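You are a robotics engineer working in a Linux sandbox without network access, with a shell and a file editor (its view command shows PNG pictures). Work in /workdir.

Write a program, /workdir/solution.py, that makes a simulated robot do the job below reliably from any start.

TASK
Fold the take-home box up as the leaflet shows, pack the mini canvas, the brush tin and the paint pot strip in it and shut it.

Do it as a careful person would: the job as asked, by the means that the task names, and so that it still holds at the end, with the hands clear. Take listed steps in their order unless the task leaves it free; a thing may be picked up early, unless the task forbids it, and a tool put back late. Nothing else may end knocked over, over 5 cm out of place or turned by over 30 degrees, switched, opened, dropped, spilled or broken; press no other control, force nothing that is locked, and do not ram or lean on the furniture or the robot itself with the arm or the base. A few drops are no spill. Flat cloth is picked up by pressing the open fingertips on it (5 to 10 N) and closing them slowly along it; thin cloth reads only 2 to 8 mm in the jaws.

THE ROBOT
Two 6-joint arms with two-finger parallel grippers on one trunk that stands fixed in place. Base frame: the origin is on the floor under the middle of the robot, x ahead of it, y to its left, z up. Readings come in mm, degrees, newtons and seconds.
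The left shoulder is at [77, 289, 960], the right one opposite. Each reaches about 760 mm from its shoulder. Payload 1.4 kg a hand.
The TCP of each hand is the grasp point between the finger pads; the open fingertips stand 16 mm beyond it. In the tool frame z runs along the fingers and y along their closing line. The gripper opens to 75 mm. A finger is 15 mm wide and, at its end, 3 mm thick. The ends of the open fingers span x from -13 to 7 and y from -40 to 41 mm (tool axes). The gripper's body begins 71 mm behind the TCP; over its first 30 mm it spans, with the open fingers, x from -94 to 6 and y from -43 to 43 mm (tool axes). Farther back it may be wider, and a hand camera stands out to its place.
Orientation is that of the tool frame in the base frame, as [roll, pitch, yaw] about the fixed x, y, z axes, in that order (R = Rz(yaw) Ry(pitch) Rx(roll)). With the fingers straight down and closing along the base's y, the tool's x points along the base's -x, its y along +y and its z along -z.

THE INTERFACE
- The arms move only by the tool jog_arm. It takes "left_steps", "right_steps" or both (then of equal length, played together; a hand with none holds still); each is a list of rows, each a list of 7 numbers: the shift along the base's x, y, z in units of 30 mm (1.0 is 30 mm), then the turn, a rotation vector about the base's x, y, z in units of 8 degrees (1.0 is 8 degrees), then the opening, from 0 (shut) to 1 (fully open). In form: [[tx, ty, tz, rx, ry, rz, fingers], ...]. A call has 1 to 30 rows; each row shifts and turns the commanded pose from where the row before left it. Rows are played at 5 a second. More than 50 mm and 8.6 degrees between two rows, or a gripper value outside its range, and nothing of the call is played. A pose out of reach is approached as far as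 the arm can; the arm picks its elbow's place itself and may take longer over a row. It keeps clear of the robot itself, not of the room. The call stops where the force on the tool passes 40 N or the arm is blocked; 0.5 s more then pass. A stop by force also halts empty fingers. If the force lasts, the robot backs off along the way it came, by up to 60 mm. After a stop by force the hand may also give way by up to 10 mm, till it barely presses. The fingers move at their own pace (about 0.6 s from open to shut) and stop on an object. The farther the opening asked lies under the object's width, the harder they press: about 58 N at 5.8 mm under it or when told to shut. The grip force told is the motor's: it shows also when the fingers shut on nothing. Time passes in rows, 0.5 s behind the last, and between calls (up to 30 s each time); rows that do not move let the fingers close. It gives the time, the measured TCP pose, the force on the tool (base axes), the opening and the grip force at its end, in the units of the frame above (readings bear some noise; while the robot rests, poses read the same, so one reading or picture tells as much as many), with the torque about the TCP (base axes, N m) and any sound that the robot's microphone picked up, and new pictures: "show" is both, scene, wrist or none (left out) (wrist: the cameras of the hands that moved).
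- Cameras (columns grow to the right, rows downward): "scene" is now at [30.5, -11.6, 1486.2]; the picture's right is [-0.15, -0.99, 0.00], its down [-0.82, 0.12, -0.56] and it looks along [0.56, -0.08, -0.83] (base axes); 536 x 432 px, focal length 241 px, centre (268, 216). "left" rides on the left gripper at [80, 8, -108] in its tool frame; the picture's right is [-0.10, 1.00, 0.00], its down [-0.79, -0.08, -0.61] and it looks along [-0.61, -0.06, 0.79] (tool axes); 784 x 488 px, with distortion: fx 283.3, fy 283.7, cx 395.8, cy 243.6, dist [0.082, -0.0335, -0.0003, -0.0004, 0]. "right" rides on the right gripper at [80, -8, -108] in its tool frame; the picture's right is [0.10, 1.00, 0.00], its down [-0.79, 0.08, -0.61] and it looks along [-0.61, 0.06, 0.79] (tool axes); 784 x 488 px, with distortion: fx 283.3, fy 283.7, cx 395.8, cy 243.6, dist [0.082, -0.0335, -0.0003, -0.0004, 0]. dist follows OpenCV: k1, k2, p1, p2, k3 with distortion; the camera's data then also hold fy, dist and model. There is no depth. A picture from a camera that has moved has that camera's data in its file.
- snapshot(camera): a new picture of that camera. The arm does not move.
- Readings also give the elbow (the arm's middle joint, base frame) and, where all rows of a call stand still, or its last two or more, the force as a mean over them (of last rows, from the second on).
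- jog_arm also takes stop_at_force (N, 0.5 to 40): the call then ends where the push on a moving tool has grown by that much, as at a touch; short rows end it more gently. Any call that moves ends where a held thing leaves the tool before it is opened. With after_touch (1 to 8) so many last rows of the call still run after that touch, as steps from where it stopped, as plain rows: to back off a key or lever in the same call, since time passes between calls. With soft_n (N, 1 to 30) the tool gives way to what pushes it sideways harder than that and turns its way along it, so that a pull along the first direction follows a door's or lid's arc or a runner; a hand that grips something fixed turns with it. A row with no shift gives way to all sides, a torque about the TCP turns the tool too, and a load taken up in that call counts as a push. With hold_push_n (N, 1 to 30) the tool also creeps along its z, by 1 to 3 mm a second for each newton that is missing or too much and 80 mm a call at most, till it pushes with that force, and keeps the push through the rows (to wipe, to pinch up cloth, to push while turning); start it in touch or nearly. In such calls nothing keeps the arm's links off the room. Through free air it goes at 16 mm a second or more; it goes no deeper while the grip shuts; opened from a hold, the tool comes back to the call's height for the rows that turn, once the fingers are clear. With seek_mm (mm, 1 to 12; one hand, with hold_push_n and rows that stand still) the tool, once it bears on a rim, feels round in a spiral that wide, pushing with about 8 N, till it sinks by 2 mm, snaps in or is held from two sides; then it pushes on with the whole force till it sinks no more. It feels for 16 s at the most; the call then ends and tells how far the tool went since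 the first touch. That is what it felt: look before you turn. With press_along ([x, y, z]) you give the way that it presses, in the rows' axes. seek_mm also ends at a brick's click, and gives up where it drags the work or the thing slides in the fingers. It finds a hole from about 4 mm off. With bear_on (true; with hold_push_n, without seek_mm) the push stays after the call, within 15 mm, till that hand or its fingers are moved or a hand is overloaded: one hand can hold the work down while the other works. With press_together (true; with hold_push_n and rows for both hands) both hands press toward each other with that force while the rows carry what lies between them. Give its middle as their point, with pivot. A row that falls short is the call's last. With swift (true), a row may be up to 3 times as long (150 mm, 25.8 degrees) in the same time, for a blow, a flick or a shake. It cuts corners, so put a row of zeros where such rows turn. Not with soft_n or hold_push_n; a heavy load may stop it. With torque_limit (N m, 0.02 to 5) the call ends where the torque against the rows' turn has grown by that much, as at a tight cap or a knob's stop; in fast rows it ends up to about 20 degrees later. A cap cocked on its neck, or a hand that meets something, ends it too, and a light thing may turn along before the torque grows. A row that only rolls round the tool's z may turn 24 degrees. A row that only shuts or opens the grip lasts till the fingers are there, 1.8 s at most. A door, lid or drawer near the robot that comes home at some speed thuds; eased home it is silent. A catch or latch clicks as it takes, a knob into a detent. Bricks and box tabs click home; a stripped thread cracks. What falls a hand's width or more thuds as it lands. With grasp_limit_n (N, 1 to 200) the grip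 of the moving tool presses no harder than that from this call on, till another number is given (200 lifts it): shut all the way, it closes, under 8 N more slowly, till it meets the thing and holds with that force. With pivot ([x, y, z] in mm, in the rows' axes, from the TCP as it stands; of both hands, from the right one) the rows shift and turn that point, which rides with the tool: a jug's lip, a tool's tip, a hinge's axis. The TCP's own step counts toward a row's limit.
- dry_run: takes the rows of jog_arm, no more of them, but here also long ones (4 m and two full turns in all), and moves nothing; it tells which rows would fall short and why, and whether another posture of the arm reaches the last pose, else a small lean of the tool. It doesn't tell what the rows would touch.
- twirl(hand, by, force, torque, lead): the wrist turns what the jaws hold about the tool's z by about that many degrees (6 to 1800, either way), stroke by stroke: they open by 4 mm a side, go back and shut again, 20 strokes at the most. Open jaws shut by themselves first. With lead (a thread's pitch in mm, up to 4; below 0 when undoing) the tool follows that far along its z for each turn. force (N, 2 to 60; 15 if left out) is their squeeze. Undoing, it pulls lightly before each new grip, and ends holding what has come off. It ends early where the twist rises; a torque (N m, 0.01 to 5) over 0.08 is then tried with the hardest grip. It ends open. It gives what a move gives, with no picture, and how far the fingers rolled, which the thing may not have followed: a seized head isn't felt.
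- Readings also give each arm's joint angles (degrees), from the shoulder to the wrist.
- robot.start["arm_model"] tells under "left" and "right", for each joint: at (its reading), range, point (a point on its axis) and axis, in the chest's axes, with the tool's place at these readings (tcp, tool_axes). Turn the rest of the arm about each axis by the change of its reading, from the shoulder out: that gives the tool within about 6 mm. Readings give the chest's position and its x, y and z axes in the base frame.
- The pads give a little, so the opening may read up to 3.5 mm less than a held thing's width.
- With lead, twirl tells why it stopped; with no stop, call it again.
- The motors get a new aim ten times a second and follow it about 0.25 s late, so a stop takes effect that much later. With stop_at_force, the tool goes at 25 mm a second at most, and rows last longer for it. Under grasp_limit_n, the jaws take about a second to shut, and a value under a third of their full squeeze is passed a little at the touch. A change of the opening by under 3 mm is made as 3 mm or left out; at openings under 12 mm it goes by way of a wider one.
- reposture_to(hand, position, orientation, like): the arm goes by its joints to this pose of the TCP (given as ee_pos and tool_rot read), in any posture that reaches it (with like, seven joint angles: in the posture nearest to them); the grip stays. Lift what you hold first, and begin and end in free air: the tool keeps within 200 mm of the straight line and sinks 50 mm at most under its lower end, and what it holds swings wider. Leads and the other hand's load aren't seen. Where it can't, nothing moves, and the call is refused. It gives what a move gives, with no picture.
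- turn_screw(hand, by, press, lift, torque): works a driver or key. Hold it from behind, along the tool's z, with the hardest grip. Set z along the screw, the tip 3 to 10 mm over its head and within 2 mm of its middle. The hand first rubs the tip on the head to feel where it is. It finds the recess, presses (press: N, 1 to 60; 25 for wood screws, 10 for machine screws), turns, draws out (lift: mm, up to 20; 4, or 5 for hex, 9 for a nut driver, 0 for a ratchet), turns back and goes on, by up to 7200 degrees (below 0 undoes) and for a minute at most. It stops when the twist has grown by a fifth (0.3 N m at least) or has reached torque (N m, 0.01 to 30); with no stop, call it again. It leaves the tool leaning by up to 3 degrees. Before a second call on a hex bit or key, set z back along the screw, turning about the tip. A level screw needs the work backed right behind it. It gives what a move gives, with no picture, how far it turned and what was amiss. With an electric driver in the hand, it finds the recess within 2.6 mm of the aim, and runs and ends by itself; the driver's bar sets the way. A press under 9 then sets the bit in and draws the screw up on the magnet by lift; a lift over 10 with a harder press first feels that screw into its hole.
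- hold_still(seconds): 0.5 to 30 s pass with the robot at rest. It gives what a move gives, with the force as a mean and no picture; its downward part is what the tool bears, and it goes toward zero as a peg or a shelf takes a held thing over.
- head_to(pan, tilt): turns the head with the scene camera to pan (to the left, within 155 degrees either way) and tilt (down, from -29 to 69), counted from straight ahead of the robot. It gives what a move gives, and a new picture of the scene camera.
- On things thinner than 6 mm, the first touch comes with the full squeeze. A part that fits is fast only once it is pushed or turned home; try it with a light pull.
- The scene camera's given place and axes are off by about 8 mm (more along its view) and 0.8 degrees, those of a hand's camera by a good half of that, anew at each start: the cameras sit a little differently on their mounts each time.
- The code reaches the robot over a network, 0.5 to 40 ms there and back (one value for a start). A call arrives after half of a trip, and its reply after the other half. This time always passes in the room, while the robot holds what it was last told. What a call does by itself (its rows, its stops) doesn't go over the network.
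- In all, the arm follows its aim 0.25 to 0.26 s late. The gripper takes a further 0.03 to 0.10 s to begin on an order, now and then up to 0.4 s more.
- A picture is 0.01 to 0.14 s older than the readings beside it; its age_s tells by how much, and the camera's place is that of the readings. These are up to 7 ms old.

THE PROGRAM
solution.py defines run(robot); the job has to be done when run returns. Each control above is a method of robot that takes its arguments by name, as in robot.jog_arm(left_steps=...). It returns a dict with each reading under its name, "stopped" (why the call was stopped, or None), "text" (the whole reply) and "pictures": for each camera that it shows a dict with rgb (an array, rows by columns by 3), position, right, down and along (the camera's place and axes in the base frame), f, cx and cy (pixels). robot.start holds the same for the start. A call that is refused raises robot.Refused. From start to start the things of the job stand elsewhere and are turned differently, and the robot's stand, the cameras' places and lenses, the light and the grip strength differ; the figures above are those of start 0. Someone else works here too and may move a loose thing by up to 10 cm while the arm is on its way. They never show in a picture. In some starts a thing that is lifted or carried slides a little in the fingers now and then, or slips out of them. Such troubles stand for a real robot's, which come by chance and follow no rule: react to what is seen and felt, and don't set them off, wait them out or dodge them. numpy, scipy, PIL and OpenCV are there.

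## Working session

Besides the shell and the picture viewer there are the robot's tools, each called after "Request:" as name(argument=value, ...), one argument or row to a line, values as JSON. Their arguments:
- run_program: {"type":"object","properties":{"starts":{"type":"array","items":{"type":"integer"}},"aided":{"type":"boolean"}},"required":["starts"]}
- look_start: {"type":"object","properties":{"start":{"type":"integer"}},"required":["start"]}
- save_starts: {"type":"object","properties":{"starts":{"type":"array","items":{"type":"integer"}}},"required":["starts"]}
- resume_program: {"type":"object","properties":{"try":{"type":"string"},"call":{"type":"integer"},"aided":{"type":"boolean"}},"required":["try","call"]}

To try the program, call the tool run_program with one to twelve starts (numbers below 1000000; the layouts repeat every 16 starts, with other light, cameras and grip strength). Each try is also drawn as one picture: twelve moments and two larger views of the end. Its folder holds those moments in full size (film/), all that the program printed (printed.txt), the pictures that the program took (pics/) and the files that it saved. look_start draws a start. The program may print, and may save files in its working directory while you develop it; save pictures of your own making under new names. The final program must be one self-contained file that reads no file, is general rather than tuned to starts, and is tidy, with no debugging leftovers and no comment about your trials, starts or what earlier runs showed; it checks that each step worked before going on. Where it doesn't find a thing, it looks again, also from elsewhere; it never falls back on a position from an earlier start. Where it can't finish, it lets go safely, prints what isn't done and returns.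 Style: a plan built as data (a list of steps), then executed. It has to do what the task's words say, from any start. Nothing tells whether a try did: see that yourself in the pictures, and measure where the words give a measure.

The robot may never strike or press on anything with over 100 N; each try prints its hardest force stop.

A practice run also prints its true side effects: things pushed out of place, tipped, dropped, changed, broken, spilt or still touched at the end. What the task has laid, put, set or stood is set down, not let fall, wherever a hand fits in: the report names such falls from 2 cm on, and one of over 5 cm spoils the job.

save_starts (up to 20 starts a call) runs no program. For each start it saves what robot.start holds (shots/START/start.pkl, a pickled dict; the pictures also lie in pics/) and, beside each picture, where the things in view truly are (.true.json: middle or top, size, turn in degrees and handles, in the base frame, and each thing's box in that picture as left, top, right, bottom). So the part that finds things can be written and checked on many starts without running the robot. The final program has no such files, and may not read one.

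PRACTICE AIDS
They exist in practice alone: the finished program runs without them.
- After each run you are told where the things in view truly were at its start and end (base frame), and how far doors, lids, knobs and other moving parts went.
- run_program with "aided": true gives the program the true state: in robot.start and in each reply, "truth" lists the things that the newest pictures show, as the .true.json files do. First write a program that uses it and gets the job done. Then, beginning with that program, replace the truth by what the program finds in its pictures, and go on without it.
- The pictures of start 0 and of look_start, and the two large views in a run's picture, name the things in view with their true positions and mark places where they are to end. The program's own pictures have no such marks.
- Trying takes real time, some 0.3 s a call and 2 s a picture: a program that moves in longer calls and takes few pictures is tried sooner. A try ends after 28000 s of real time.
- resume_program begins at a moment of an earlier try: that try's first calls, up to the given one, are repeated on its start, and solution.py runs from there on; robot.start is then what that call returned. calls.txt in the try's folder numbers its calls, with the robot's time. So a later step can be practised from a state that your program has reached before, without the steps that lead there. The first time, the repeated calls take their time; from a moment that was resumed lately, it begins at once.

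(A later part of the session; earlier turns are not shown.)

```bash
cd /workdir; ls; ls dev; wc -l dev/*.py; cat dev/mk.sh dev/res.sh; cat dev/kin.py dev/cam.py dev/model.py
```

```text
__pycache__
dev
lay.py
pics
runs
shots
solution.py
start0
arm.py
base0.py
cal5.pkl
cam.py
devtools.py
e1.py
e2.py
e3.py
e4.py
e5.py
e6.py
e7.py
fit0.py
kin.py
load.py
mk.sh
model.py
res.sh
resume.py
sheet.py
t1.py
t10.py
t11.py
t2.py
t3.py
t4.py
t5.py
t6.py
t7.py
t8.py
t9.py
xp.py
  236 dev/arm.py
   85 dev/base0.py
   40 dev/cam.py
   59 dev/devtools.py
   16 dev/e1.py
   29 dev/e2.py
   53 dev/e3.py
   26 dev/e4.py
   25 dev/e5.py
   31 dev/e6.py
   34 dev/e7.py
   99 dev/fit0.py
   70 dev/kin.py
   26 dev/load.py
   40 dev/model.py
    1 dev/resume.py
   24 dev/sheet.py
   16 dev/t1.py
    9 dev/t10.py
   12 dev/t11.py
   32 dev/t2.py
   12 dev/t3.py
   13 dev/t4.py
   18 dev/t5.py
   29 dev/t6.py
   31 dev/t7.py
   21 dev/t8.py
   37 dev/t9.py
   65 dev/xp.py
 1189 total
#!/bin/bash
cd /workdir/dev; cat "$@" > ../solution.py; python3 -m py_compile ../solution.py
#!/bin/bash
# res.sh RUN NAME : writes resume.py
cd /workdir/dev; python3 - "$@" <<'P'
import sys,glob,base64,zlib,pickle
d=glob.glob(f'/workdir/runs/{int(sys.argv[1]):03d}_*')[0]
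b=open(f'{d}/ck_{sys.argv[2]}.pkl','rb').read()
open('resume.py','w').write('RESUME = "%s"\n'%base64.b64encode(zlib.compress(b)).decode())
print(d.split('/')[-1],'call',pickle.loads(b)['n'])
P
import numpy as np
from scipy.spatial.transform import Rotation as Rot

def unit(v):
    v = np.asarray(v, float)
    return v / np.linalg.norm(v)

def rot(axis, deg):
    x, y, z = unit(axis)
    a = np.radians(deg)
    K = np.array([[0, -z, y], [z, 0, -x], [-y, x, 0]])
    return np.eye(3) + np.sin(a) * K + (1 - np.cos(a)) * K @ K

def rpy(r):
    return Rot.from_euler('xyz', r, degrees=True).as_matrix()

def rotvec(R):
    return Rot.from_matrix(R).as_rotvec(degrees=True)

def from_rotvec(w):
    return Rot.from_rotvec(w, degrees=True).as_matrix()

DOWN = np.diag([-1.0, 1.0, -1.0])
X, Y, Z = np.eye(3)
USED = [0, 1, 3, 4, 5, 6]

class Kin:
    def __init__(self, start, hand):
        m = start['arm_model'][hand]
        chest = np.array(start['chest position'], float)
        self.at = np.array(m['at'])[USED]
        self.range = np.array(m['range'])[USED]
        self.point = np.array(m['point'])[USED] + chest
        self.axis = np.array([unit(m['axis'][i]) for i in USED])
        self.tcp = np.array(m['tcp']) + chest
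        u, _, v = np.linalg.svd(np.array(m['tool_axes']).T)
        self.axes = u @ v

    def chain(self, q):
        R, t = np.eye(3), np.zeros(3)
        points, axes = [], []
        for p, a, d in zip(self.point, self.axis, q - self.at):
            points.append(R @ p + t)
            axes.append(R @ a)
            Q = rot(a, d)
            t = R @ (p - Q @ p) + t
            R = R @ Q
        return R @ self.tcp + t, R @ self.axes, np.array(points), np.array(axes)

    def fk(self, q):
        return self.chain(np.asarray(q, float))[:2]

    def jac(self, q):
        p, R, pts, axs = self.chain(np.asarray(q, float))
        return np.vstack([np.cross(axs, p - pts).T * np.pi / 180, axs.T])

    def ik(self, p, R, q0=None, clip=True):
        q = np.array(self.at if q0 is None else q0, float)
        W = np.array([1, 1, 1, 3, 3, 3.0])
        for _ in range(60):
            p1, R1, pts, axs = self.chain(q)
            e = np.r_[p - p1, rotvec(R @ R1.T)] * W
            if np.linalg.norm(e) < 0.02:
                break
            J = np.vstack([np.cross(axs, p1 - pts).T * np.pi / 180, axs.T]) * W[:, None]
            d = np.linalg.solve(J.T @ J + 0.01 * np.eye(6), J.T @ e)
            q = q + d * min(1, 20 / np.abs(d).max())
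            if clip:
                q = np.clip(q, self.range[:, 0], self.range[:, 1])
        return q, np.linalg.norm(e)
import cv2

class Cam:
    def __init__(self, pic):
        self.rgb = np.asarray(pic['rgb'])
        self.t = np.array(pic['position'], float)
        u, _, v = np.linalg.svd(np.array([pic['right'], pic['down'], pic['along']], float).T)
        self.R = u @ v
        self.f = np.array([pic['f'], pic.get('fy', pic['f'])], float)
        self.c = np.array([pic['cx'], pic['cy']], float)
        self.k = np.array(pic.get('dist', np.zeros(5)), float)

    def lens(self, p):
        x, y = p[..., 0] / p[..., 2], p[..., 1] / p[..., 2]
        r2 = x * x + y * y
        s = np.minimum(r2, 2.6)
        g = 1 + s * (self.k[0] + s * (self.k[1] + s * self.k[4]))
        u = x * g + 2 * self.k[2] * x * y + self.k[3] * (r2 + 2 * x * x)
        v = y * g + self.k[2] * (r2 + 2 * y * y) + 2 * self.k[3] * x * y
        return np.stack([u, v], -1) * self.f + self.c

    def project(self, P):
        p = (np.asarray(P, float) - self.t) @ self.R
        p[..., 2] = np.maximum(p[..., 2], 1.0)
        return self.lens(p)

    def ray(self, uv):
        uv = np.asarray(uv, float)
        p = np.concatenate([(uv - self.c) / self.f, np.ones(uv.shape[:-1] + (1,))], -1)
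        for _ in range(15):
            p[..., :2] += (uv - self.lens(p)) / self.f
        return p @ self.R.T

    def on_plane(self, uv, z):
        d = self.ray(uv)
        return self.t + d * ((z - self.t[2]) / d[..., 2:3])

    def warp(self, P, img=None):
        uv = self.project(P).astype(np.float32)
        return cv2.remap(self.rgb if img is None else img, uv[..., 0], uv[..., 1], cv2.INTER_LINEAR)
TABLE = 730.0
CARD = 2.8

def mirrored(half):
    return half + [(-x, y) for x, y in half[::-1]]

def make_panels():
    """name: (parent, hinge point, hinge axis, outline in the flat blank)."""
    p = {
        'base': (None, (0, 0), (0, 0), mirrored([(86.4, -91.6), (86.4, 91.6)])),
        'front': ('base', (0, -91.6), (-1, 0), mirrored([(87.4, -144.6), (87.4, -91.6)])),
        'top': ('front', (0, -144.6), (-1, 0), mirrored([(83.3, -151.4), (83.3, -144.6)])),
        'inner': ('top', (0, -151.4), (-1, 0), mirrored([(30.8, -200.6), (31.5, -203.4), (63.8, -203.4), (64.5, -200.6), (81, -200.6), (83.3, -151.4)])),
        'back': ('base', (0, 91.6), (1, 0), mirrored([(87, 91.6), (87, 144.4)])),
        'lid': ('back', (0, 144.4), (1, 0), mirrored([(82.5, 144.4), (82.5, 316)])),
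        'flap': ('lid', (0, 316), (1, 0), mirrored([(76.5, 316), (66, 361)])),
    }
    for n, s in (('N', 1), ('F', -1)):
        def half(points):
            return [(s * x, y) for x, y in points][::s]
        p['side' + n] = ('base', (s * 86.4, 0), (0, -s), half([(86.4, -88), (139.7, -88), (139.7, 88), (86.4, 88)]))
        p['fear' + n] = ('side' + n, (0, -88.2), (-1, 0), half([(89, -147.2), (128.5, -147.2), (138, -126.5), (138, -88), (89, -88)]))
        p['bear' + n] = ('side' + n, (0, 88.2), (1, 0), half([(89, 88), (138, 88), (138, 126), (128.5, 146.5), (89, 146.5)]))
        p['wing' + n] = ('lid', (s * 82.5, 0), (0, -s), half([(82.5, 147.5), (99.5, 155.5), (113, 172), (126, 197), (126, 287), (82.5, 309)]))
    return p

PANELS = make_panels()

def frames(angles):
    """Where each panel's flat coordinates lie in the box's frame: name -> (R, t)."""
    out = {}
    for name, (parent, point, axis, _) in PANELS.items():
        if parent is None:
            out[name] = (np.eye(3), np.zeros(3))
            continue
        R, t = out[parent]
        Q = rot([*axis, 0], angles.get(name, 0.0))
        h = np.array([*point, CARD / 2])
        out[name] = (R @ Q, R @ (h - Q @ h) + t)
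    return out
```

```bash
cd /workdir; cat dev/arm.py
```

```text
HANDS = ('left', 'right')
TIP = np.array([2.0, 0.0, 16.0])
LINK_MASSES = (1.24, 0.85, 0.46, 0.35, 0.7)
ERROR_SIZE = np.r_[[2.5] * 6, [0.2, 0.15, 0.6], [1.0] * 3, [6.0] * 3, [0.08] * 6, [0.5] * 3]
ERROR_MEAN = np.r_[[0.0] * 6, [0.05, 0.0, 0.5], 0, 0, 0, 0, 0, 0, [0.2, 0.1, 0.05, 0.0, 0.1, 0.06], 0, 0, 0]

JOINT_STIFFNESS = np.radians([80e3, 80e3, 80e3, 10e3, 10e3, 10e3])

class Arm:
    load = np.zeros(6)

    def __init__(self, start, name):
        self.name = name
        self.kin = Kin(start, name)
        self.read(start)
        cam = Cam(start['pictures'][name])
        p, R = np.array(start[name + '_ee_pos']), rpy(start[name + '_tool_rot'])
        self.mount_R, self.mount_t = R.T @ cam.R, R.T @ (cam.t - p)
        self.cmd = (p, R)
        self.goal = self.q.copy()
        self.side = np.zeros(6)
        self.up = np.array([0.42, 0.9, 0.75, 0.9, 0.8, 0.7])
        self.down = -np.array([0.42, 1.1, 1.2, 0.9, 0.8, 0.7])
        self.q_cmd = self.q.copy()
        self.opening = 75.0
        self.error = ERROR_MEAN.copy()
        self.fix = np.zeros(6)
        self.seen = []

    def read(self, reply):
        self.q = self.kin.ik(np.array(reply[self.name + '_ee_pos']), rpy(reply[self.name + '_tool_rot']), np.array(reply[self.name + '_joint angles'])[USED], clip=False)[0]
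        self.gap = reply[self.name + '_finger_gap']
        self.force = np.array(reply[self.name + '_force'])

    def gravity(self, q):
        p, R, pts, axs = self.kin.chain(q)
        at = [(pts[1] + pts[2]) / 2, (pts[2] + pts[3]) / 2, (pts[3] + pts[4]) / 2, pts[5], p + R @ [-35, 0, -85]]
        moment = [sum(m * (c - pts[j]) for m, c in zip(LINK_MASSES[j - 1:], at[j - 1:])) for j in (1, 2, 3)]
        return np.array([0, *(np.cross(m, -0.00981 * Z) @ a for m, a in zip(moment, axs[1:4])), 0, 0])

    def yielding(self, q, wrench):
        """How far the joints' aims must lead for the hand to push with this force (N) and torque (N mm)."""
        return self.kin.jac(q).T @ (wrench * np.r_[[180 / np.pi] * 3, 1, 1, 1]) / JOINT_STIFFNESS

    def drag(self, q):
        return np.array([1, 0.4 + 0.125 * abs(self.gravity(q)[1]), 1, 1, 1, 1])

    def joint_error(self, load, side, e):
        return e[:6] + np.r_[0, e[6:9], 0, 0] * load - e[15:21] * side

    def true(self, q=None, side=None, e=None, load=None, fixed=True):
        q = self.q if q is None else q
        e = self.error if e is None else e
        p, R = self.kin.fk(q + self.joint_error(self.gravity(q) if load is None else load, self.side if side is None else side, e))
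        Q, base = from_rotvec(e[9:12]), self.kin.point[0]
        p, R = Q @ (p - base) + base + e[12:15], Q @ R
        return (p + self.fix[3:], from_rotvec(self.fix[:3]) @ R) if fixed else (p, R)

    def solve(self, p, R, q0=None, side=None):
        q0 = self.goal if q0 is None else q0
        e = self.error
        Q, base = from_rotvec(e[9:12]), self.kin.point[0]
        off = self.joint_error(self.gravity(q0), 0 * q0 if side is None else side, e)
        q, miss = self.kin.ik(Q.T @ (p - self.fix[3:] - e[12:15] - base) + base, Q.T @ from_rotvec(-self.fix[:3]) @ R, q0 + off, clip=False)
        return q - self.joint_error(self.gravity(q - off), 0 * q0 if side is None else side, e), miss

    def margin(self, q):
        return np.min(np.minimum(q - self.kin.range[:, 0], self.kin.range[:, 1] - q) - [0, 0, 8, 0, 0, 0])

    def camera(self, pic):
        cam = Cam(pic)
        p, R = self.true()
        cam.R, cam.t = R @ from_rotvec(self.error[21:]) @ self.mount_R, p + R @ self.mount_t
        cam.mask = hand_mask(cam, p, R, self.gap)
        return cam

    def learn(self, cam, cov):
        p, R = self.true()
        self.seen.append((self.q.copy(), self.side.copy(), self.gravity(self.q), cam.R.copy(), cam.t.copy(), cov))
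        self.refit()

    def miss(self, obs, e):
        q, side, load, Rc, tc, cov = obs
        p, R = self.true(q, side, e, load, fixed=False)
        Q = Rc @ (R @ from_rotvec(e[21:]) @ self.mount_R).T
        return np.r_[rotvec(Q), tc - p - Q @ R @ self.mount_t]

    def refit(self):
        obs = self.seen[-14:]
        white = [np.linalg.inv(np.linalg.cholesky(2 * o[5] + np.diag([0.25] * 3 + [1.0] * 3) ** 2)) for o in obs]
        def res(e):
            return np.concatenate([w @ self.miss(o, e) for o, w in zip(obs, white)] + [(e - ERROR_MEAN) / ERROR_SIZE])
        e = self.error
        for _ in range(2):
            r = res(e)
            J = np.stack([(res(e + 0.01 * d) - r) / 0.01 for d in np.eye(len(e))], 1)
            w = np.r_[1 / np.sqrt(1 + (r[:-len(e)] / 2) ** 2), np.ones(len(e))]
            e = e - np.linalg.solve(J.T @ (J * w[:, None]), J.T @ (w * r))
        self.error = e

FINGER_PARTS = [
    [(7, 0, 16), (7, 1.6, 16), (-3, 0, 16), (-3, 1.6, 16), (7, 0, -4), (7, 5, -4), (-23, 0, -4), (-23, 5, -4)],
    [(7, 0, -4), (7, 5, -4), (-23, 0, -4), (-23, 5, -4), (7, 0, -45), (7, 23, -45), (-64, 0, -45), (-64, 23, -45)],
    [(7, 0, -45), (7, 24, -45), (-64, 0, -45), (-64, 24, -45), (7, 0, -66), (7, 27, -66), (-80, 0, -66), (-80, 27, -66)],
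    [(8, -40, -60), (8, 27, -60), (-80, -40, -60), (-80, 27, -60), (8, -40, -72), (8, 27, -72), (-80, -40, -72), (-80, 27, -72)],
]
BODY_PART = [(x, y, z) for x in (8, -94) for y in (-45, 45) for z in (-70, -150)]

def hand_parts(gap):
    parts = [(np.array(part, float) + [0, gap / 2, 0]) * [1, s, 1] for part in FINGER_PARTS for s in (1, -1)]
    return parts + [np.array(BODY_PART, float)]

def hand_mask(cam, p, R, gap, grow=4):
    mask = np.zeros(cam.rgb.shape[:2], np.uint8)
    for part in hand_parts(gap):
        uv = cam.project(part @ R.T + p)
        cv2.fillConvexPoly(mask, cv2.convexHull(np.clip(uv, -3000, 3000).astype(np.int32)), 1)
    return cv2.dilate(mask, np.ones((2 * grow + 1,) * 2, np.uint8))

def between(a, b, s):
    return a[0] + s * (b[0] - a[0]), from_rotvec(s * rotvec(b[1] @ a[1].T)) @ a[1]

class Rig:
    def __init__(self, robot):
        self.robot = robot
        self.reply = robot.start
        self.arm = {h: Arm(robot.start, h) for h in HANDS}

    def take(self, reply):
        self.reply = reply
        for arm in self.arm.values():
            arm.read(reply)

    def joint_path(self, arm, way, speed):
        """way: list of (p, R[, opening[, wrench]]); gives joint goals, openings and wrenches, one for each row."""
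        pose, q, opening, load, out = arm.true(arm.goal, 0 * arm.goal), arm.goal, arm.opening, arm.load, []
        for p, R, *rest in way:
            new = rest[0] if rest and rest[0] is not None else opening
            wrench = rest[1] if len(rest) > 1 else np.zeros(6)
            n = int(np.ceil(max(0.1, np.linalg.norm(p - pose[0]) / speed, np.linalg.norm(rotvec(R @ pose[1].T)) / min(6.0, 2 + speed / 5), np.linalg.norm(wrench[:3] - load[:3]) / 6)))
            for i in range(1, n + 1):
                q, miss = arm.solve(*between(pose, (p, R), i / n), q)
                if miss > 1 or arm.margin(q) < 0.5:
                    raise Trouble(f'the {arm.name} hand cannot reach {np.round(p)} {np.round(q)}')
                out.append((q, new, load + (wrench - load) * i / n))
            pose, opening, load = (p, R), new, wrench
        return out

    def play(self, paths, show=None, **options):
        n = max(len(path) for path in paths.values())
        rows = {h: [] for h in paths}
        for i in range(n):
            steps = {}
            for h, path in paths.items():
                arm = self.arm[h]
                q, arm.opening, arm.load = path[min(i, len(path) - 1)]
                arm.side = np.clip(arm.side + (q - arm.goal) / 0.05, -1, 1)
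                arm.goal = q
                lead = np.where(arm.side > 0, arm.up, -arm.down) * arm.side * arm.drag(q) + arm.error[15:21] * arm.side
                arm.q_cmd = np.clip(q + lead + arm.yielding(q, arm.load), arm.kin.range[:, 0] + 0.4, arm.kin.range[:, 1] - 0.4)
                p, R = arm.kin.fk(arm.q_cmd)
                steps[h] = np.r_[(p - arm.cmd[0]) / 30, rotvec(R @ arm.cmd[1].T) / 8]
                arm.cmd = (p, R)
            k = int(np.ceil(max(0.1, *(max(np.linalg.norm(s[:3]) / 1.6, np.linalg.norm(s[3:]) / 1.05) for s in steps.values()))))
            for h, s in steps.items():
                rows[h] += [[*map(float, s / k), float(np.clip(self.arm[h].opening / 75, 0, 1))]] * k
        n = len(rows[h])
        for i in range(0, n, 30):
            args = {h + '_steps': r[i:i + 30] for h, r in rows.items()}
            if show and i + 30 >= n:
                args['show'] = show
            self.take(self.robot.jog_arm(**args, **options))
            if self.reply['stopped'] or 'out of reach' in self.reply['text']:
                for h in paths:
                    self.resync(self.arm[h])
                return False
        return True

    def resync(self, arm):
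        arm.goal, arm.q_cmd, arm.side = arm.q.copy(), arm.q.copy(), np.zeros(6)
        arm.cmd = arm.kin.fk(arm.q)

    def move(self, ways, speed=30, settle=0, **options):
        paths = {h: self.joint_path(self.arm[h], way, speed) for h, way in ways.items()}
        n = max(len(path) for path in paths.values()) + (4 if settle else 0)
        ok = self.play({h: path + path[-1:] * (n - len(path)) for h, path in paths.items()}, **options)
        for _ in range(settle if ok else 0):
            if not self.settle(list(ways)):
                break
        return ok

    def go(self, h, p, R, *opening, **options):
        return self.move({h: [(np.array(p, float), R, *opening)]}, **options)

    def settle(self, hands, within=1.2):
        paths = {}
        for h in hands:
            arm = self.arm[h]
            lead = (arm.q_cmd - arm.q) / arm.drag(arm.q)
            arm.up += 0.7 * np.where(arm.side > 0.99, np.clip(lead, 0.2, 2.2) - arm.up, 0)
            arm.down += 0.7 * np.where(arm.side < -0.99, np.clip(lead, -2.2, -0.2) - arm.down, 0)
            want, have = arm.true(arm.goal, 0 * arm.goal), arm.true()
            if np.linalg.norm(want[0] - have[0]) > within:
                off = arm.goal - (arm.q - arm.error[15:21] * arm.side)
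                arm.side = np.where(np.abs(off) > 0.12, np.sign(off), arm.side)
                paths[h] = [(arm.goal, arm.opening, arm.load)] * 4
        return bool(paths) and self.play(paths)

    def picture(self, name):
        pic = self.robot.snapshot(camera=name)['pictures'][name]
        return self.arm[name].camera(pic) if name in HANDS else Cam(pic)

def tool(along, camera_side):
    z = unit(along)
    x = unit(np.array(camera_side, float) - z * (z @ camera_side))
    return np.c_[x, np.cross(z, x), z]

class Trouble(Exception):
    pass

def find_tips(cam, p, R, gap):
    out = []
    for s in (1, -1):
        u = cam.project(p + R @ [7, s * (gap / 2 + 1), 16])
        x0, y0 = int(u[0]) - 30, int(u[1]) - 35
        w = cv2.resize(cam.rgb[y0:y0 + 80, x0:x0 + 60, 0].astype(np.float32), None, fx=4, fy=4, interpolation=cv2.INTER_CUBIC)
        _, label = cv2.connectedComponents((w < (np.percentile(w, 3) + np.percentile(w, 70)) / 2).astype(np.uint8))
        if not label[-1].any():
            return None
        ys, xs = np.nonzero(label == np.bincount(label[-1][label[-1] > 0]).argmax())
        top = ys.min()
        out.append([x0 + (xs[(ys >= top + 2) & (ys < top + 6)].mean() + 0.5) / 4 - 0.5, y0 + top / 4 - 0.5])
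    r = cam.ray(np.array(out)) @ R
    A, span = np.c_[r[0], -r[1]], np.array([0, gap + 2.0, 0])
    k = np.linalg.lstsq(A, span, rcond=None)[0]
    return np.array([7, 0, 16]) - (r[0] * k[0] + r[1] * k[1]) / 2 if np.linalg.norm(A @ k - span) < 3 else None
```

```bash
cd /workdir; cat dev/devtools.py dev/xp.py dev/e4.py dev/e6.py dev/load.py
```

```text
import pickle, os
np.set_printoptions(suppress=True, precision=1, linewidth=200)
class Spy:
    """dev only: logs every call."""
    def __init__(self, robot):
        self.robot, self.start, self.Refused = robot, robot.start, robot.Refused
        self.log, self.n, self.truth, self.rig = [], 0, {}, None
        self.see(robot.start)
    def see(self, r):
        for t in r.get('truth', []) or []:
            self.truth[t['name'].replace('take-home box ', '')] = dict(t, n=self.n)
    def __getattr__(self, name):
        f = getattr(self.robot, name)
        def call(**kw):
            r = f(**kw)
            self.n += 1
            self.see(r)
            extra = [l for l in r['text'].split('\n') if not l.startswith(('time_s', 'left_', 'right_', 'chest', 'head', 'left joints', 'right joints', 'truth', 'taken', 'stop'))]
            if r['stopped'] or extra: print('   !', self.n, (r['stopped'] or '')[:90], extra)
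            d = {k: v for k, v in r.items() if k != 'text'}
            d.update(n=self.n, call=name, kw=kw)
            if self.rig is not None:
                d['arms'] = {h: dict(goal=a.goal.copy(), side=a.side.copy(), q_cmd=a.q_cmd.copy(), error=a.error.copy(), fix=a.fix.copy(), mount_t=a.mount_t.copy(), q=a.q.copy(), gap=a.gap) for h, a in self.rig.arm.items()}
            self.log.append(d)
            return r
        return call
    def ckpt(self, name, **extra):
        import copy
        st = dict(n=self.n, truth=self.truth, extra=extra, arms={h: {k: (vars(v) if k == 'kin' else v) for k, v in vars(a).items()} for h, a in self.rig.arm.items()})
        pickle.dump(st, open(f'ck_{name}.pkl', 'wb'))
        print('CKPT', name, self.n)
    def save(self):
        pickle.dump(self.log, open('log.pkl', 'wb'))
    def angles(self):
        names = {'right side': 'sideN', 'left side': 'sideF', 'right front ear': 'fearN', 'left front ear': 'fearF', 'right back ear': 'bearN', 'left back ear': 'bearF', 'front wall': 'front', 'wall top': 'top', 'inner wall': 'inner', 'back wall': 'back', 'lid': 'lid', 'lid flap': 'flap', 'right lid wing': 'wingN', 'left lid wing': 'wingF'}
        return {v: self.truth[k]['now'] for k, v in names.items() if k in self.truth}
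    def state(self):
        b = self.truth['take-home box']
        a = self.angles()
        return f"[{b['centre'][0]:.0f},{b['centre'][1]:.0f},{b['centre'][2]:.0f}|{b['yaw']:.0f},{b['tilt']}] " + ' '.join(f'{k}={v:.1f}' for k, v in a.items() if abs(v) > 0.25)
    def box(self):
        b = self.truth['take-home box']
        return rot(Z, b['yaw']), np.array([b['centre'][0], b['centre'][1], TABLE])

def begin(robot):
    spy = Spy(robot)
    if 'RESUME' in globals():
        import base64, zlib
        st = pickle.loads(zlib.decompress(base64.b64decode(RESUME)))
        rig = Rig.__new__(Rig); rig.robot, rig.reply, rig.arm = spy, robot.start, {}
        for h, v in st['arms'].items():
            a = Arm.__new__(Arm); vars(a).update(v)
            k = Kin.__new__(Kin); vars(k).update(v['kin']); a.kin = k
            rig.arm[h] = a
        spy.n = st['n']; spy.truth = {**st['truth'], **spy.truth}; spy.extra = st['extra']
    else:
        rig = Rig(spy)
    spy.rig = rig
    return spy, rig
def pit(a, az=0, roll=0):
    return rot(Z, az) @ rot(Y, -a) @ DOWN @ rot(Z, roll)

def tell(rig, h, tag=''):
    a = rig.arm[h]
    p, R = a.true(); pg, Rg = a.true(a.goal, 0 * a.goal)
    Rb, tb = rig.robot.box()
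    f = lambda v, k=0: ','.join(f'{x:.{k}f}' for x in v)
    print(f"{rig.robot.n} {tag} {h[0]} {f(Rb.T @ (p + R @ TIP - tb), 1)} e={f(Rb.T @ (p - pg))}/{f(Rb.T @ rotvec(R @ Rg.T))} F={f(Rb.T @ a.force)} g={a.gap}/{rig.reply[h + '_finger_force']:.0f} {rig.robot.state()}")

def register(arm, pic, Rb, tb, first=False):
    cam = arm.camera(pic)
    p, R = arm.true()
    R0, t0, best = cam.R, cam.t, None
    for w in ([[0, 0, 0]] + ([[0, 0, 4], [0, 0, -4], [3, 0, 0], [-3, 0, 0]] if first else [])):
        Q = from_rotvec(w); cam.R, cam.t = Q @ R0, p + Q @ (t0 - p)
        x, r, good, C, m, n = fit_cam(cam, Rb, tb, p, reaches=(40, 30, 20, 12, 8, 5, 3, 3) if first else (16, 10, 6, 3, 3))
        sc = (np.abs(r) < .8).sum()
        if best is None or sc > best[0]: best = (sc, cam.R, cam.t, C, x, good.sum())
    sc, cam.R, cam.t, C, x, n = best
    if sc < 60: print('  reg', arm.name, x, sc, n)
    arm.learn(cam, C)

def calibrate(rig, Rb, tb):
    B = lambda x, y, z: tb + Rb @ [x, y, z]
    for h in ('right', 'left'):
        arm = rig.arm[h]
        s = 1 if h == 'left' else -1
        az = lambda p: np.degrees(np.arctan2(p[1] - 300 * s, p[0] - 60))
        views = [((20, 100, 100), 10, 0), ((60, 0, 80), 25, 70), ((20, 30, 80), 15, -70), ((80, 60, 90), -10, 0)] if h == 'right' else [((20, 0, 100), 20, 30), ((20, -60, 80), 25, 90), ((60, -60, 80), 15, -30), ((80, -30, 90), 0, 30)]
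        shots = []
        for i, (at, tilt, roll) in enumerate(views):
            p = B(*at)
            rig.go(h, p, pit(tilt, az(p), roll * (1 if h == 'right' else -1)), settle=1)
            shots.append((arm.q.copy(), arm.side.copy(), rig.robot.snapshot(camera=h)['pictures'][h]))
        cam = arm.camera(shots[-1][2]); cam.rgb = np.max([s[2]['rgb'] for s in shots], 0)
        arm.mount_t = find_tips(cam, *arm.true(), arm.gap); print(h, arm.mount_t)
        for i, (arm.q, arm.side, pic) in enumerate(shots):
            register(arm, pic, Rb, tb, i == 0)
        rig.go(h, [280, 300 * s, 900], pit(10))

class Hands:
    def __init__(self, rig, Rb, tb):
        self.rig, self.Rb, self.tb = rig, Rb, tb
    def P(self, tip, R, g=None, pushes=(), twist=(0, 0, 0)):
        """pushes: (point, force) pairs in box axes"""
        p = np.array(tip, float) - R @ TIP
        F = sum((np.array(f, float) for at, f in pushes), np.zeros(3))
        M = sum((np.cross(at - p, f) for at, f in pushes), np.array(twist, float))
        return (self.tb + self.Rb @ p, self.Rb @ R, g, np.r_[self.Rb @ F, self.Rb @ M])
    def go(self, h, way, tag=None, **kw):
        self.rig.move({h: [self.P(*w) for w in way]}, **kw)
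        if tag is not None:
            tell(self.rig, h, tag)
    def look(self, cam='scene'):
        self.rig.picture(cam); print('      ', self.rig.robot.state())

def lean(deg, toward):
    """fingers down, tilted so that they point `toward` (box axes)"""
    a = np.radians(deg)
    return np.sin(a) * unit([*toward, 0]) - np.cos(a) * Z

def fix_mount(rig):
    for a in rig.arm.values():
        a.mount_t = a.mount_t + [0, 0, -2.8]; a.refit(); a.refit()
def run(robot):
    spy, rig = begin(robot)
    try:
        Rb, tb = spy.box()
        rig.move({h: [(np.array([280., 300 * s, 900]), pit(10))] for h, s in (('left', 1), ('right', -1))})
        calibrate(rig, Rb, tb)
        spy.ckpt('cal')
        H = Hands(rig, Rb, tb)
        RL = tool(lean(35, (-0.3, 1)), [1, -0.3, 0])
        RL = tool(lean(30, (-0.3, 1)), [0.3, -1, 0])
        H.go('left', [((-20, -70, 60), RL, 75), ((-20, -70, 15), RL)], 'above', settle=1)
        for z in (2, -12):
            H.go('left', [((-20, -70, z), RL)], 'press', speed=8)
        H.look('left')
        RR = tool(lean(20, (-1, -0.5)), [0, 1, 0])
        H.go('right', [((152, 40, 60), RR, 0), ((152, 40, 12), RR)], 'above', settle=1)
        H.go('right', [((152, 40, -4), RR)], 'table', speed=8, show='wrist')
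        spy.ckpt('ready')
        H.go('right', [((130, 40, -4), RR)], 'edge', speed=8, show='wrist')
        arc = lambda a, r: (86.4 + r * np.cos(np.radians(a)), 40, 1.4 + r * np.sin(np.radians(a)))
        H.go('right', [(arc(a, 43), RR) for a in (5, 15)], 'arc15', speed=6, show='wrist')
        H.go('right', [(arc(a, 43), RR) for a in (25, 35, 45)], 'arc45', speed=6, show='wrist')
        H.go('right', [(arc(a, 43), RR) for a in (60, 75, 88)], 'arc90', speed=6, show='both')
        H.go('right', [((150, 40, 70), RR)], 'off', speed=10, show='both')
    finally:
        spy.save()
def run(robot):
    spy, rig = begin(robot)
    try:
        fix_mount(rig)
        rig.picture('scene')
        Rb, tb = spy.box()
        H = Hands(rig, Rb, tb)
        hinge, out, cam = (86.4, 0), np.array([1., 0, 0]), [0, 1, 0]
        ax = np.cross(out, Z)
        R0 = tool([0, 0, -1], cam)
        def at(x, z, th, g, op=None, N=0, T=0, S=0):
            tip = np.array([*hinge, z]) + x * out
            return (tip + rot(ax, th) @ out * g / 2, rot(ax, th) @ R0, op, [(tip, -N * Z - S * out)], ax * T)
        N = 26
        H.go('right', [at(-12, 60, -2, 75, 75), at(-12, 10, -2, 75)], 'above', settle=1)
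        H.go('right', [at(-12, 2.8, -2, 75), at(-12, 2.8, -2, 75, None, 8, -200)], 'press', speed=5)
        H.go('right', [at(-12 + (75 - g) / 2, 2.8, -2, g, g, 8, -200) for g in (70, 65, 61, 57.5)], 'close')
        H.go('right', [at(-12 + (75 - 58) / 2, 2.8, -2, 58, None, N, -200)], 'press')
        H.go('right', [at(-12 + (75 - 58) / 2, 2.8, -2, 58, op, N, -200) for op in (54, 54, 50.7, 50.7)], 'close')
        g = rig.arm['right'].gap
        x = -12 + (75 - g) / 2
        for th in (3, 8):
            H.go('right', [at(x, 2.8, th, g, None, N, 100 + 20 * th, 4)], f'tilt{th}', speed=5)
        for th in (8, 14, 20, 30, 40):
            H.go('right', [at(x, 2.8 + 3 * np.sin(np.radians(th)), th, g, 47.5, N, min(480, 100 + 20 * th), 4)], f'tilt{th}', speed=5)
        spy.ckpt('t')
        H.go('right', [at(x, 4, 40, g, 75, 3)], 'open', speed=5)
        H.go('right', [at(x + 5, 60, 10, g, 75)], 'off', speed=10, show='wrist')
        rig.robot.hold_still(seconds=10); print(spy.state())
    finally:
        spy.save()
import os,glob,pickle,sys
D=os.path.dirname(os.path.abspath('/workdir/dev/x'))
for f in ('kin','cam','model','fit0','arm'): exec(open(f'{D}/{f}.py').read())
np.set_printoptions(suppress=True,precision=2,linewidth=200)
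def rundir(n): return glob.glob(f'/workdir/runs/{n:03d}_*')[0]
def log(n): return pickle.load(open(rundir(n)+'/log.pkl','rb'))
def tile(ims,cols,out='/workdir/pics/a.png'):
    h=max(i.shape[0] for i in ims);w=max(i.shape[1] for i in ims)
    W=np.zeros((h*((len(ims)+cols-1)//cols),w*cols,3),np.uint8)
    for i,im in enumerate(ims): W[(i//cols)*h:(i//cols)*h+im.shape[0],(i%cols)*w:(i%cols)*w+im.shape[1]]=im
    cv2.imwrite(out,W[...,::-1])
def arms(run,name):
    st=pickle.load(open(rundir(run)+f'/ck_{name}.pkl','rb')); out={}
    for h,v in st['arms'].items():
        a=Arm.__new__(Arm); vars(a).update(v); k=Kin.__new__(Kin); vars(k).update(v['kin']); a.kin=k; out[h]=a
    return out
NAMES={'right side': 'sideN', 'left side': 'sideF', 'right front ear': 'fearN', 'left front ear': 'fearF', 'right back ear': 'bearN', 'left back ear': 'bearF', 'front wall': 'front', 'wall top': 'top', 'inner wall': 'inner', 'back wall': 'back', 'lid': 'lid', 'lid flap': 'flap', 'right lid wing': 'wingN', 'left lid wing': 'wingF'}
def replay(run,A):
    T={}
    for d in log(run):
        for t in d.get('truth') or []: T[t['name'].replace('take-home box ','')]=t
        for h,a in A.items():
            vars(a).update({k:v for k,v in d['arms'][h].items()})
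            if h+'_ee_pos' in d: a.read(d)
        b=T.get('take-home box')
        yield d,(rot(Z,b['yaw']),np.array([*b['centre'][:2],TABLE])) if b else None,{v:T[k]['now'] for k,v in NAMES.items() if k in T}
```

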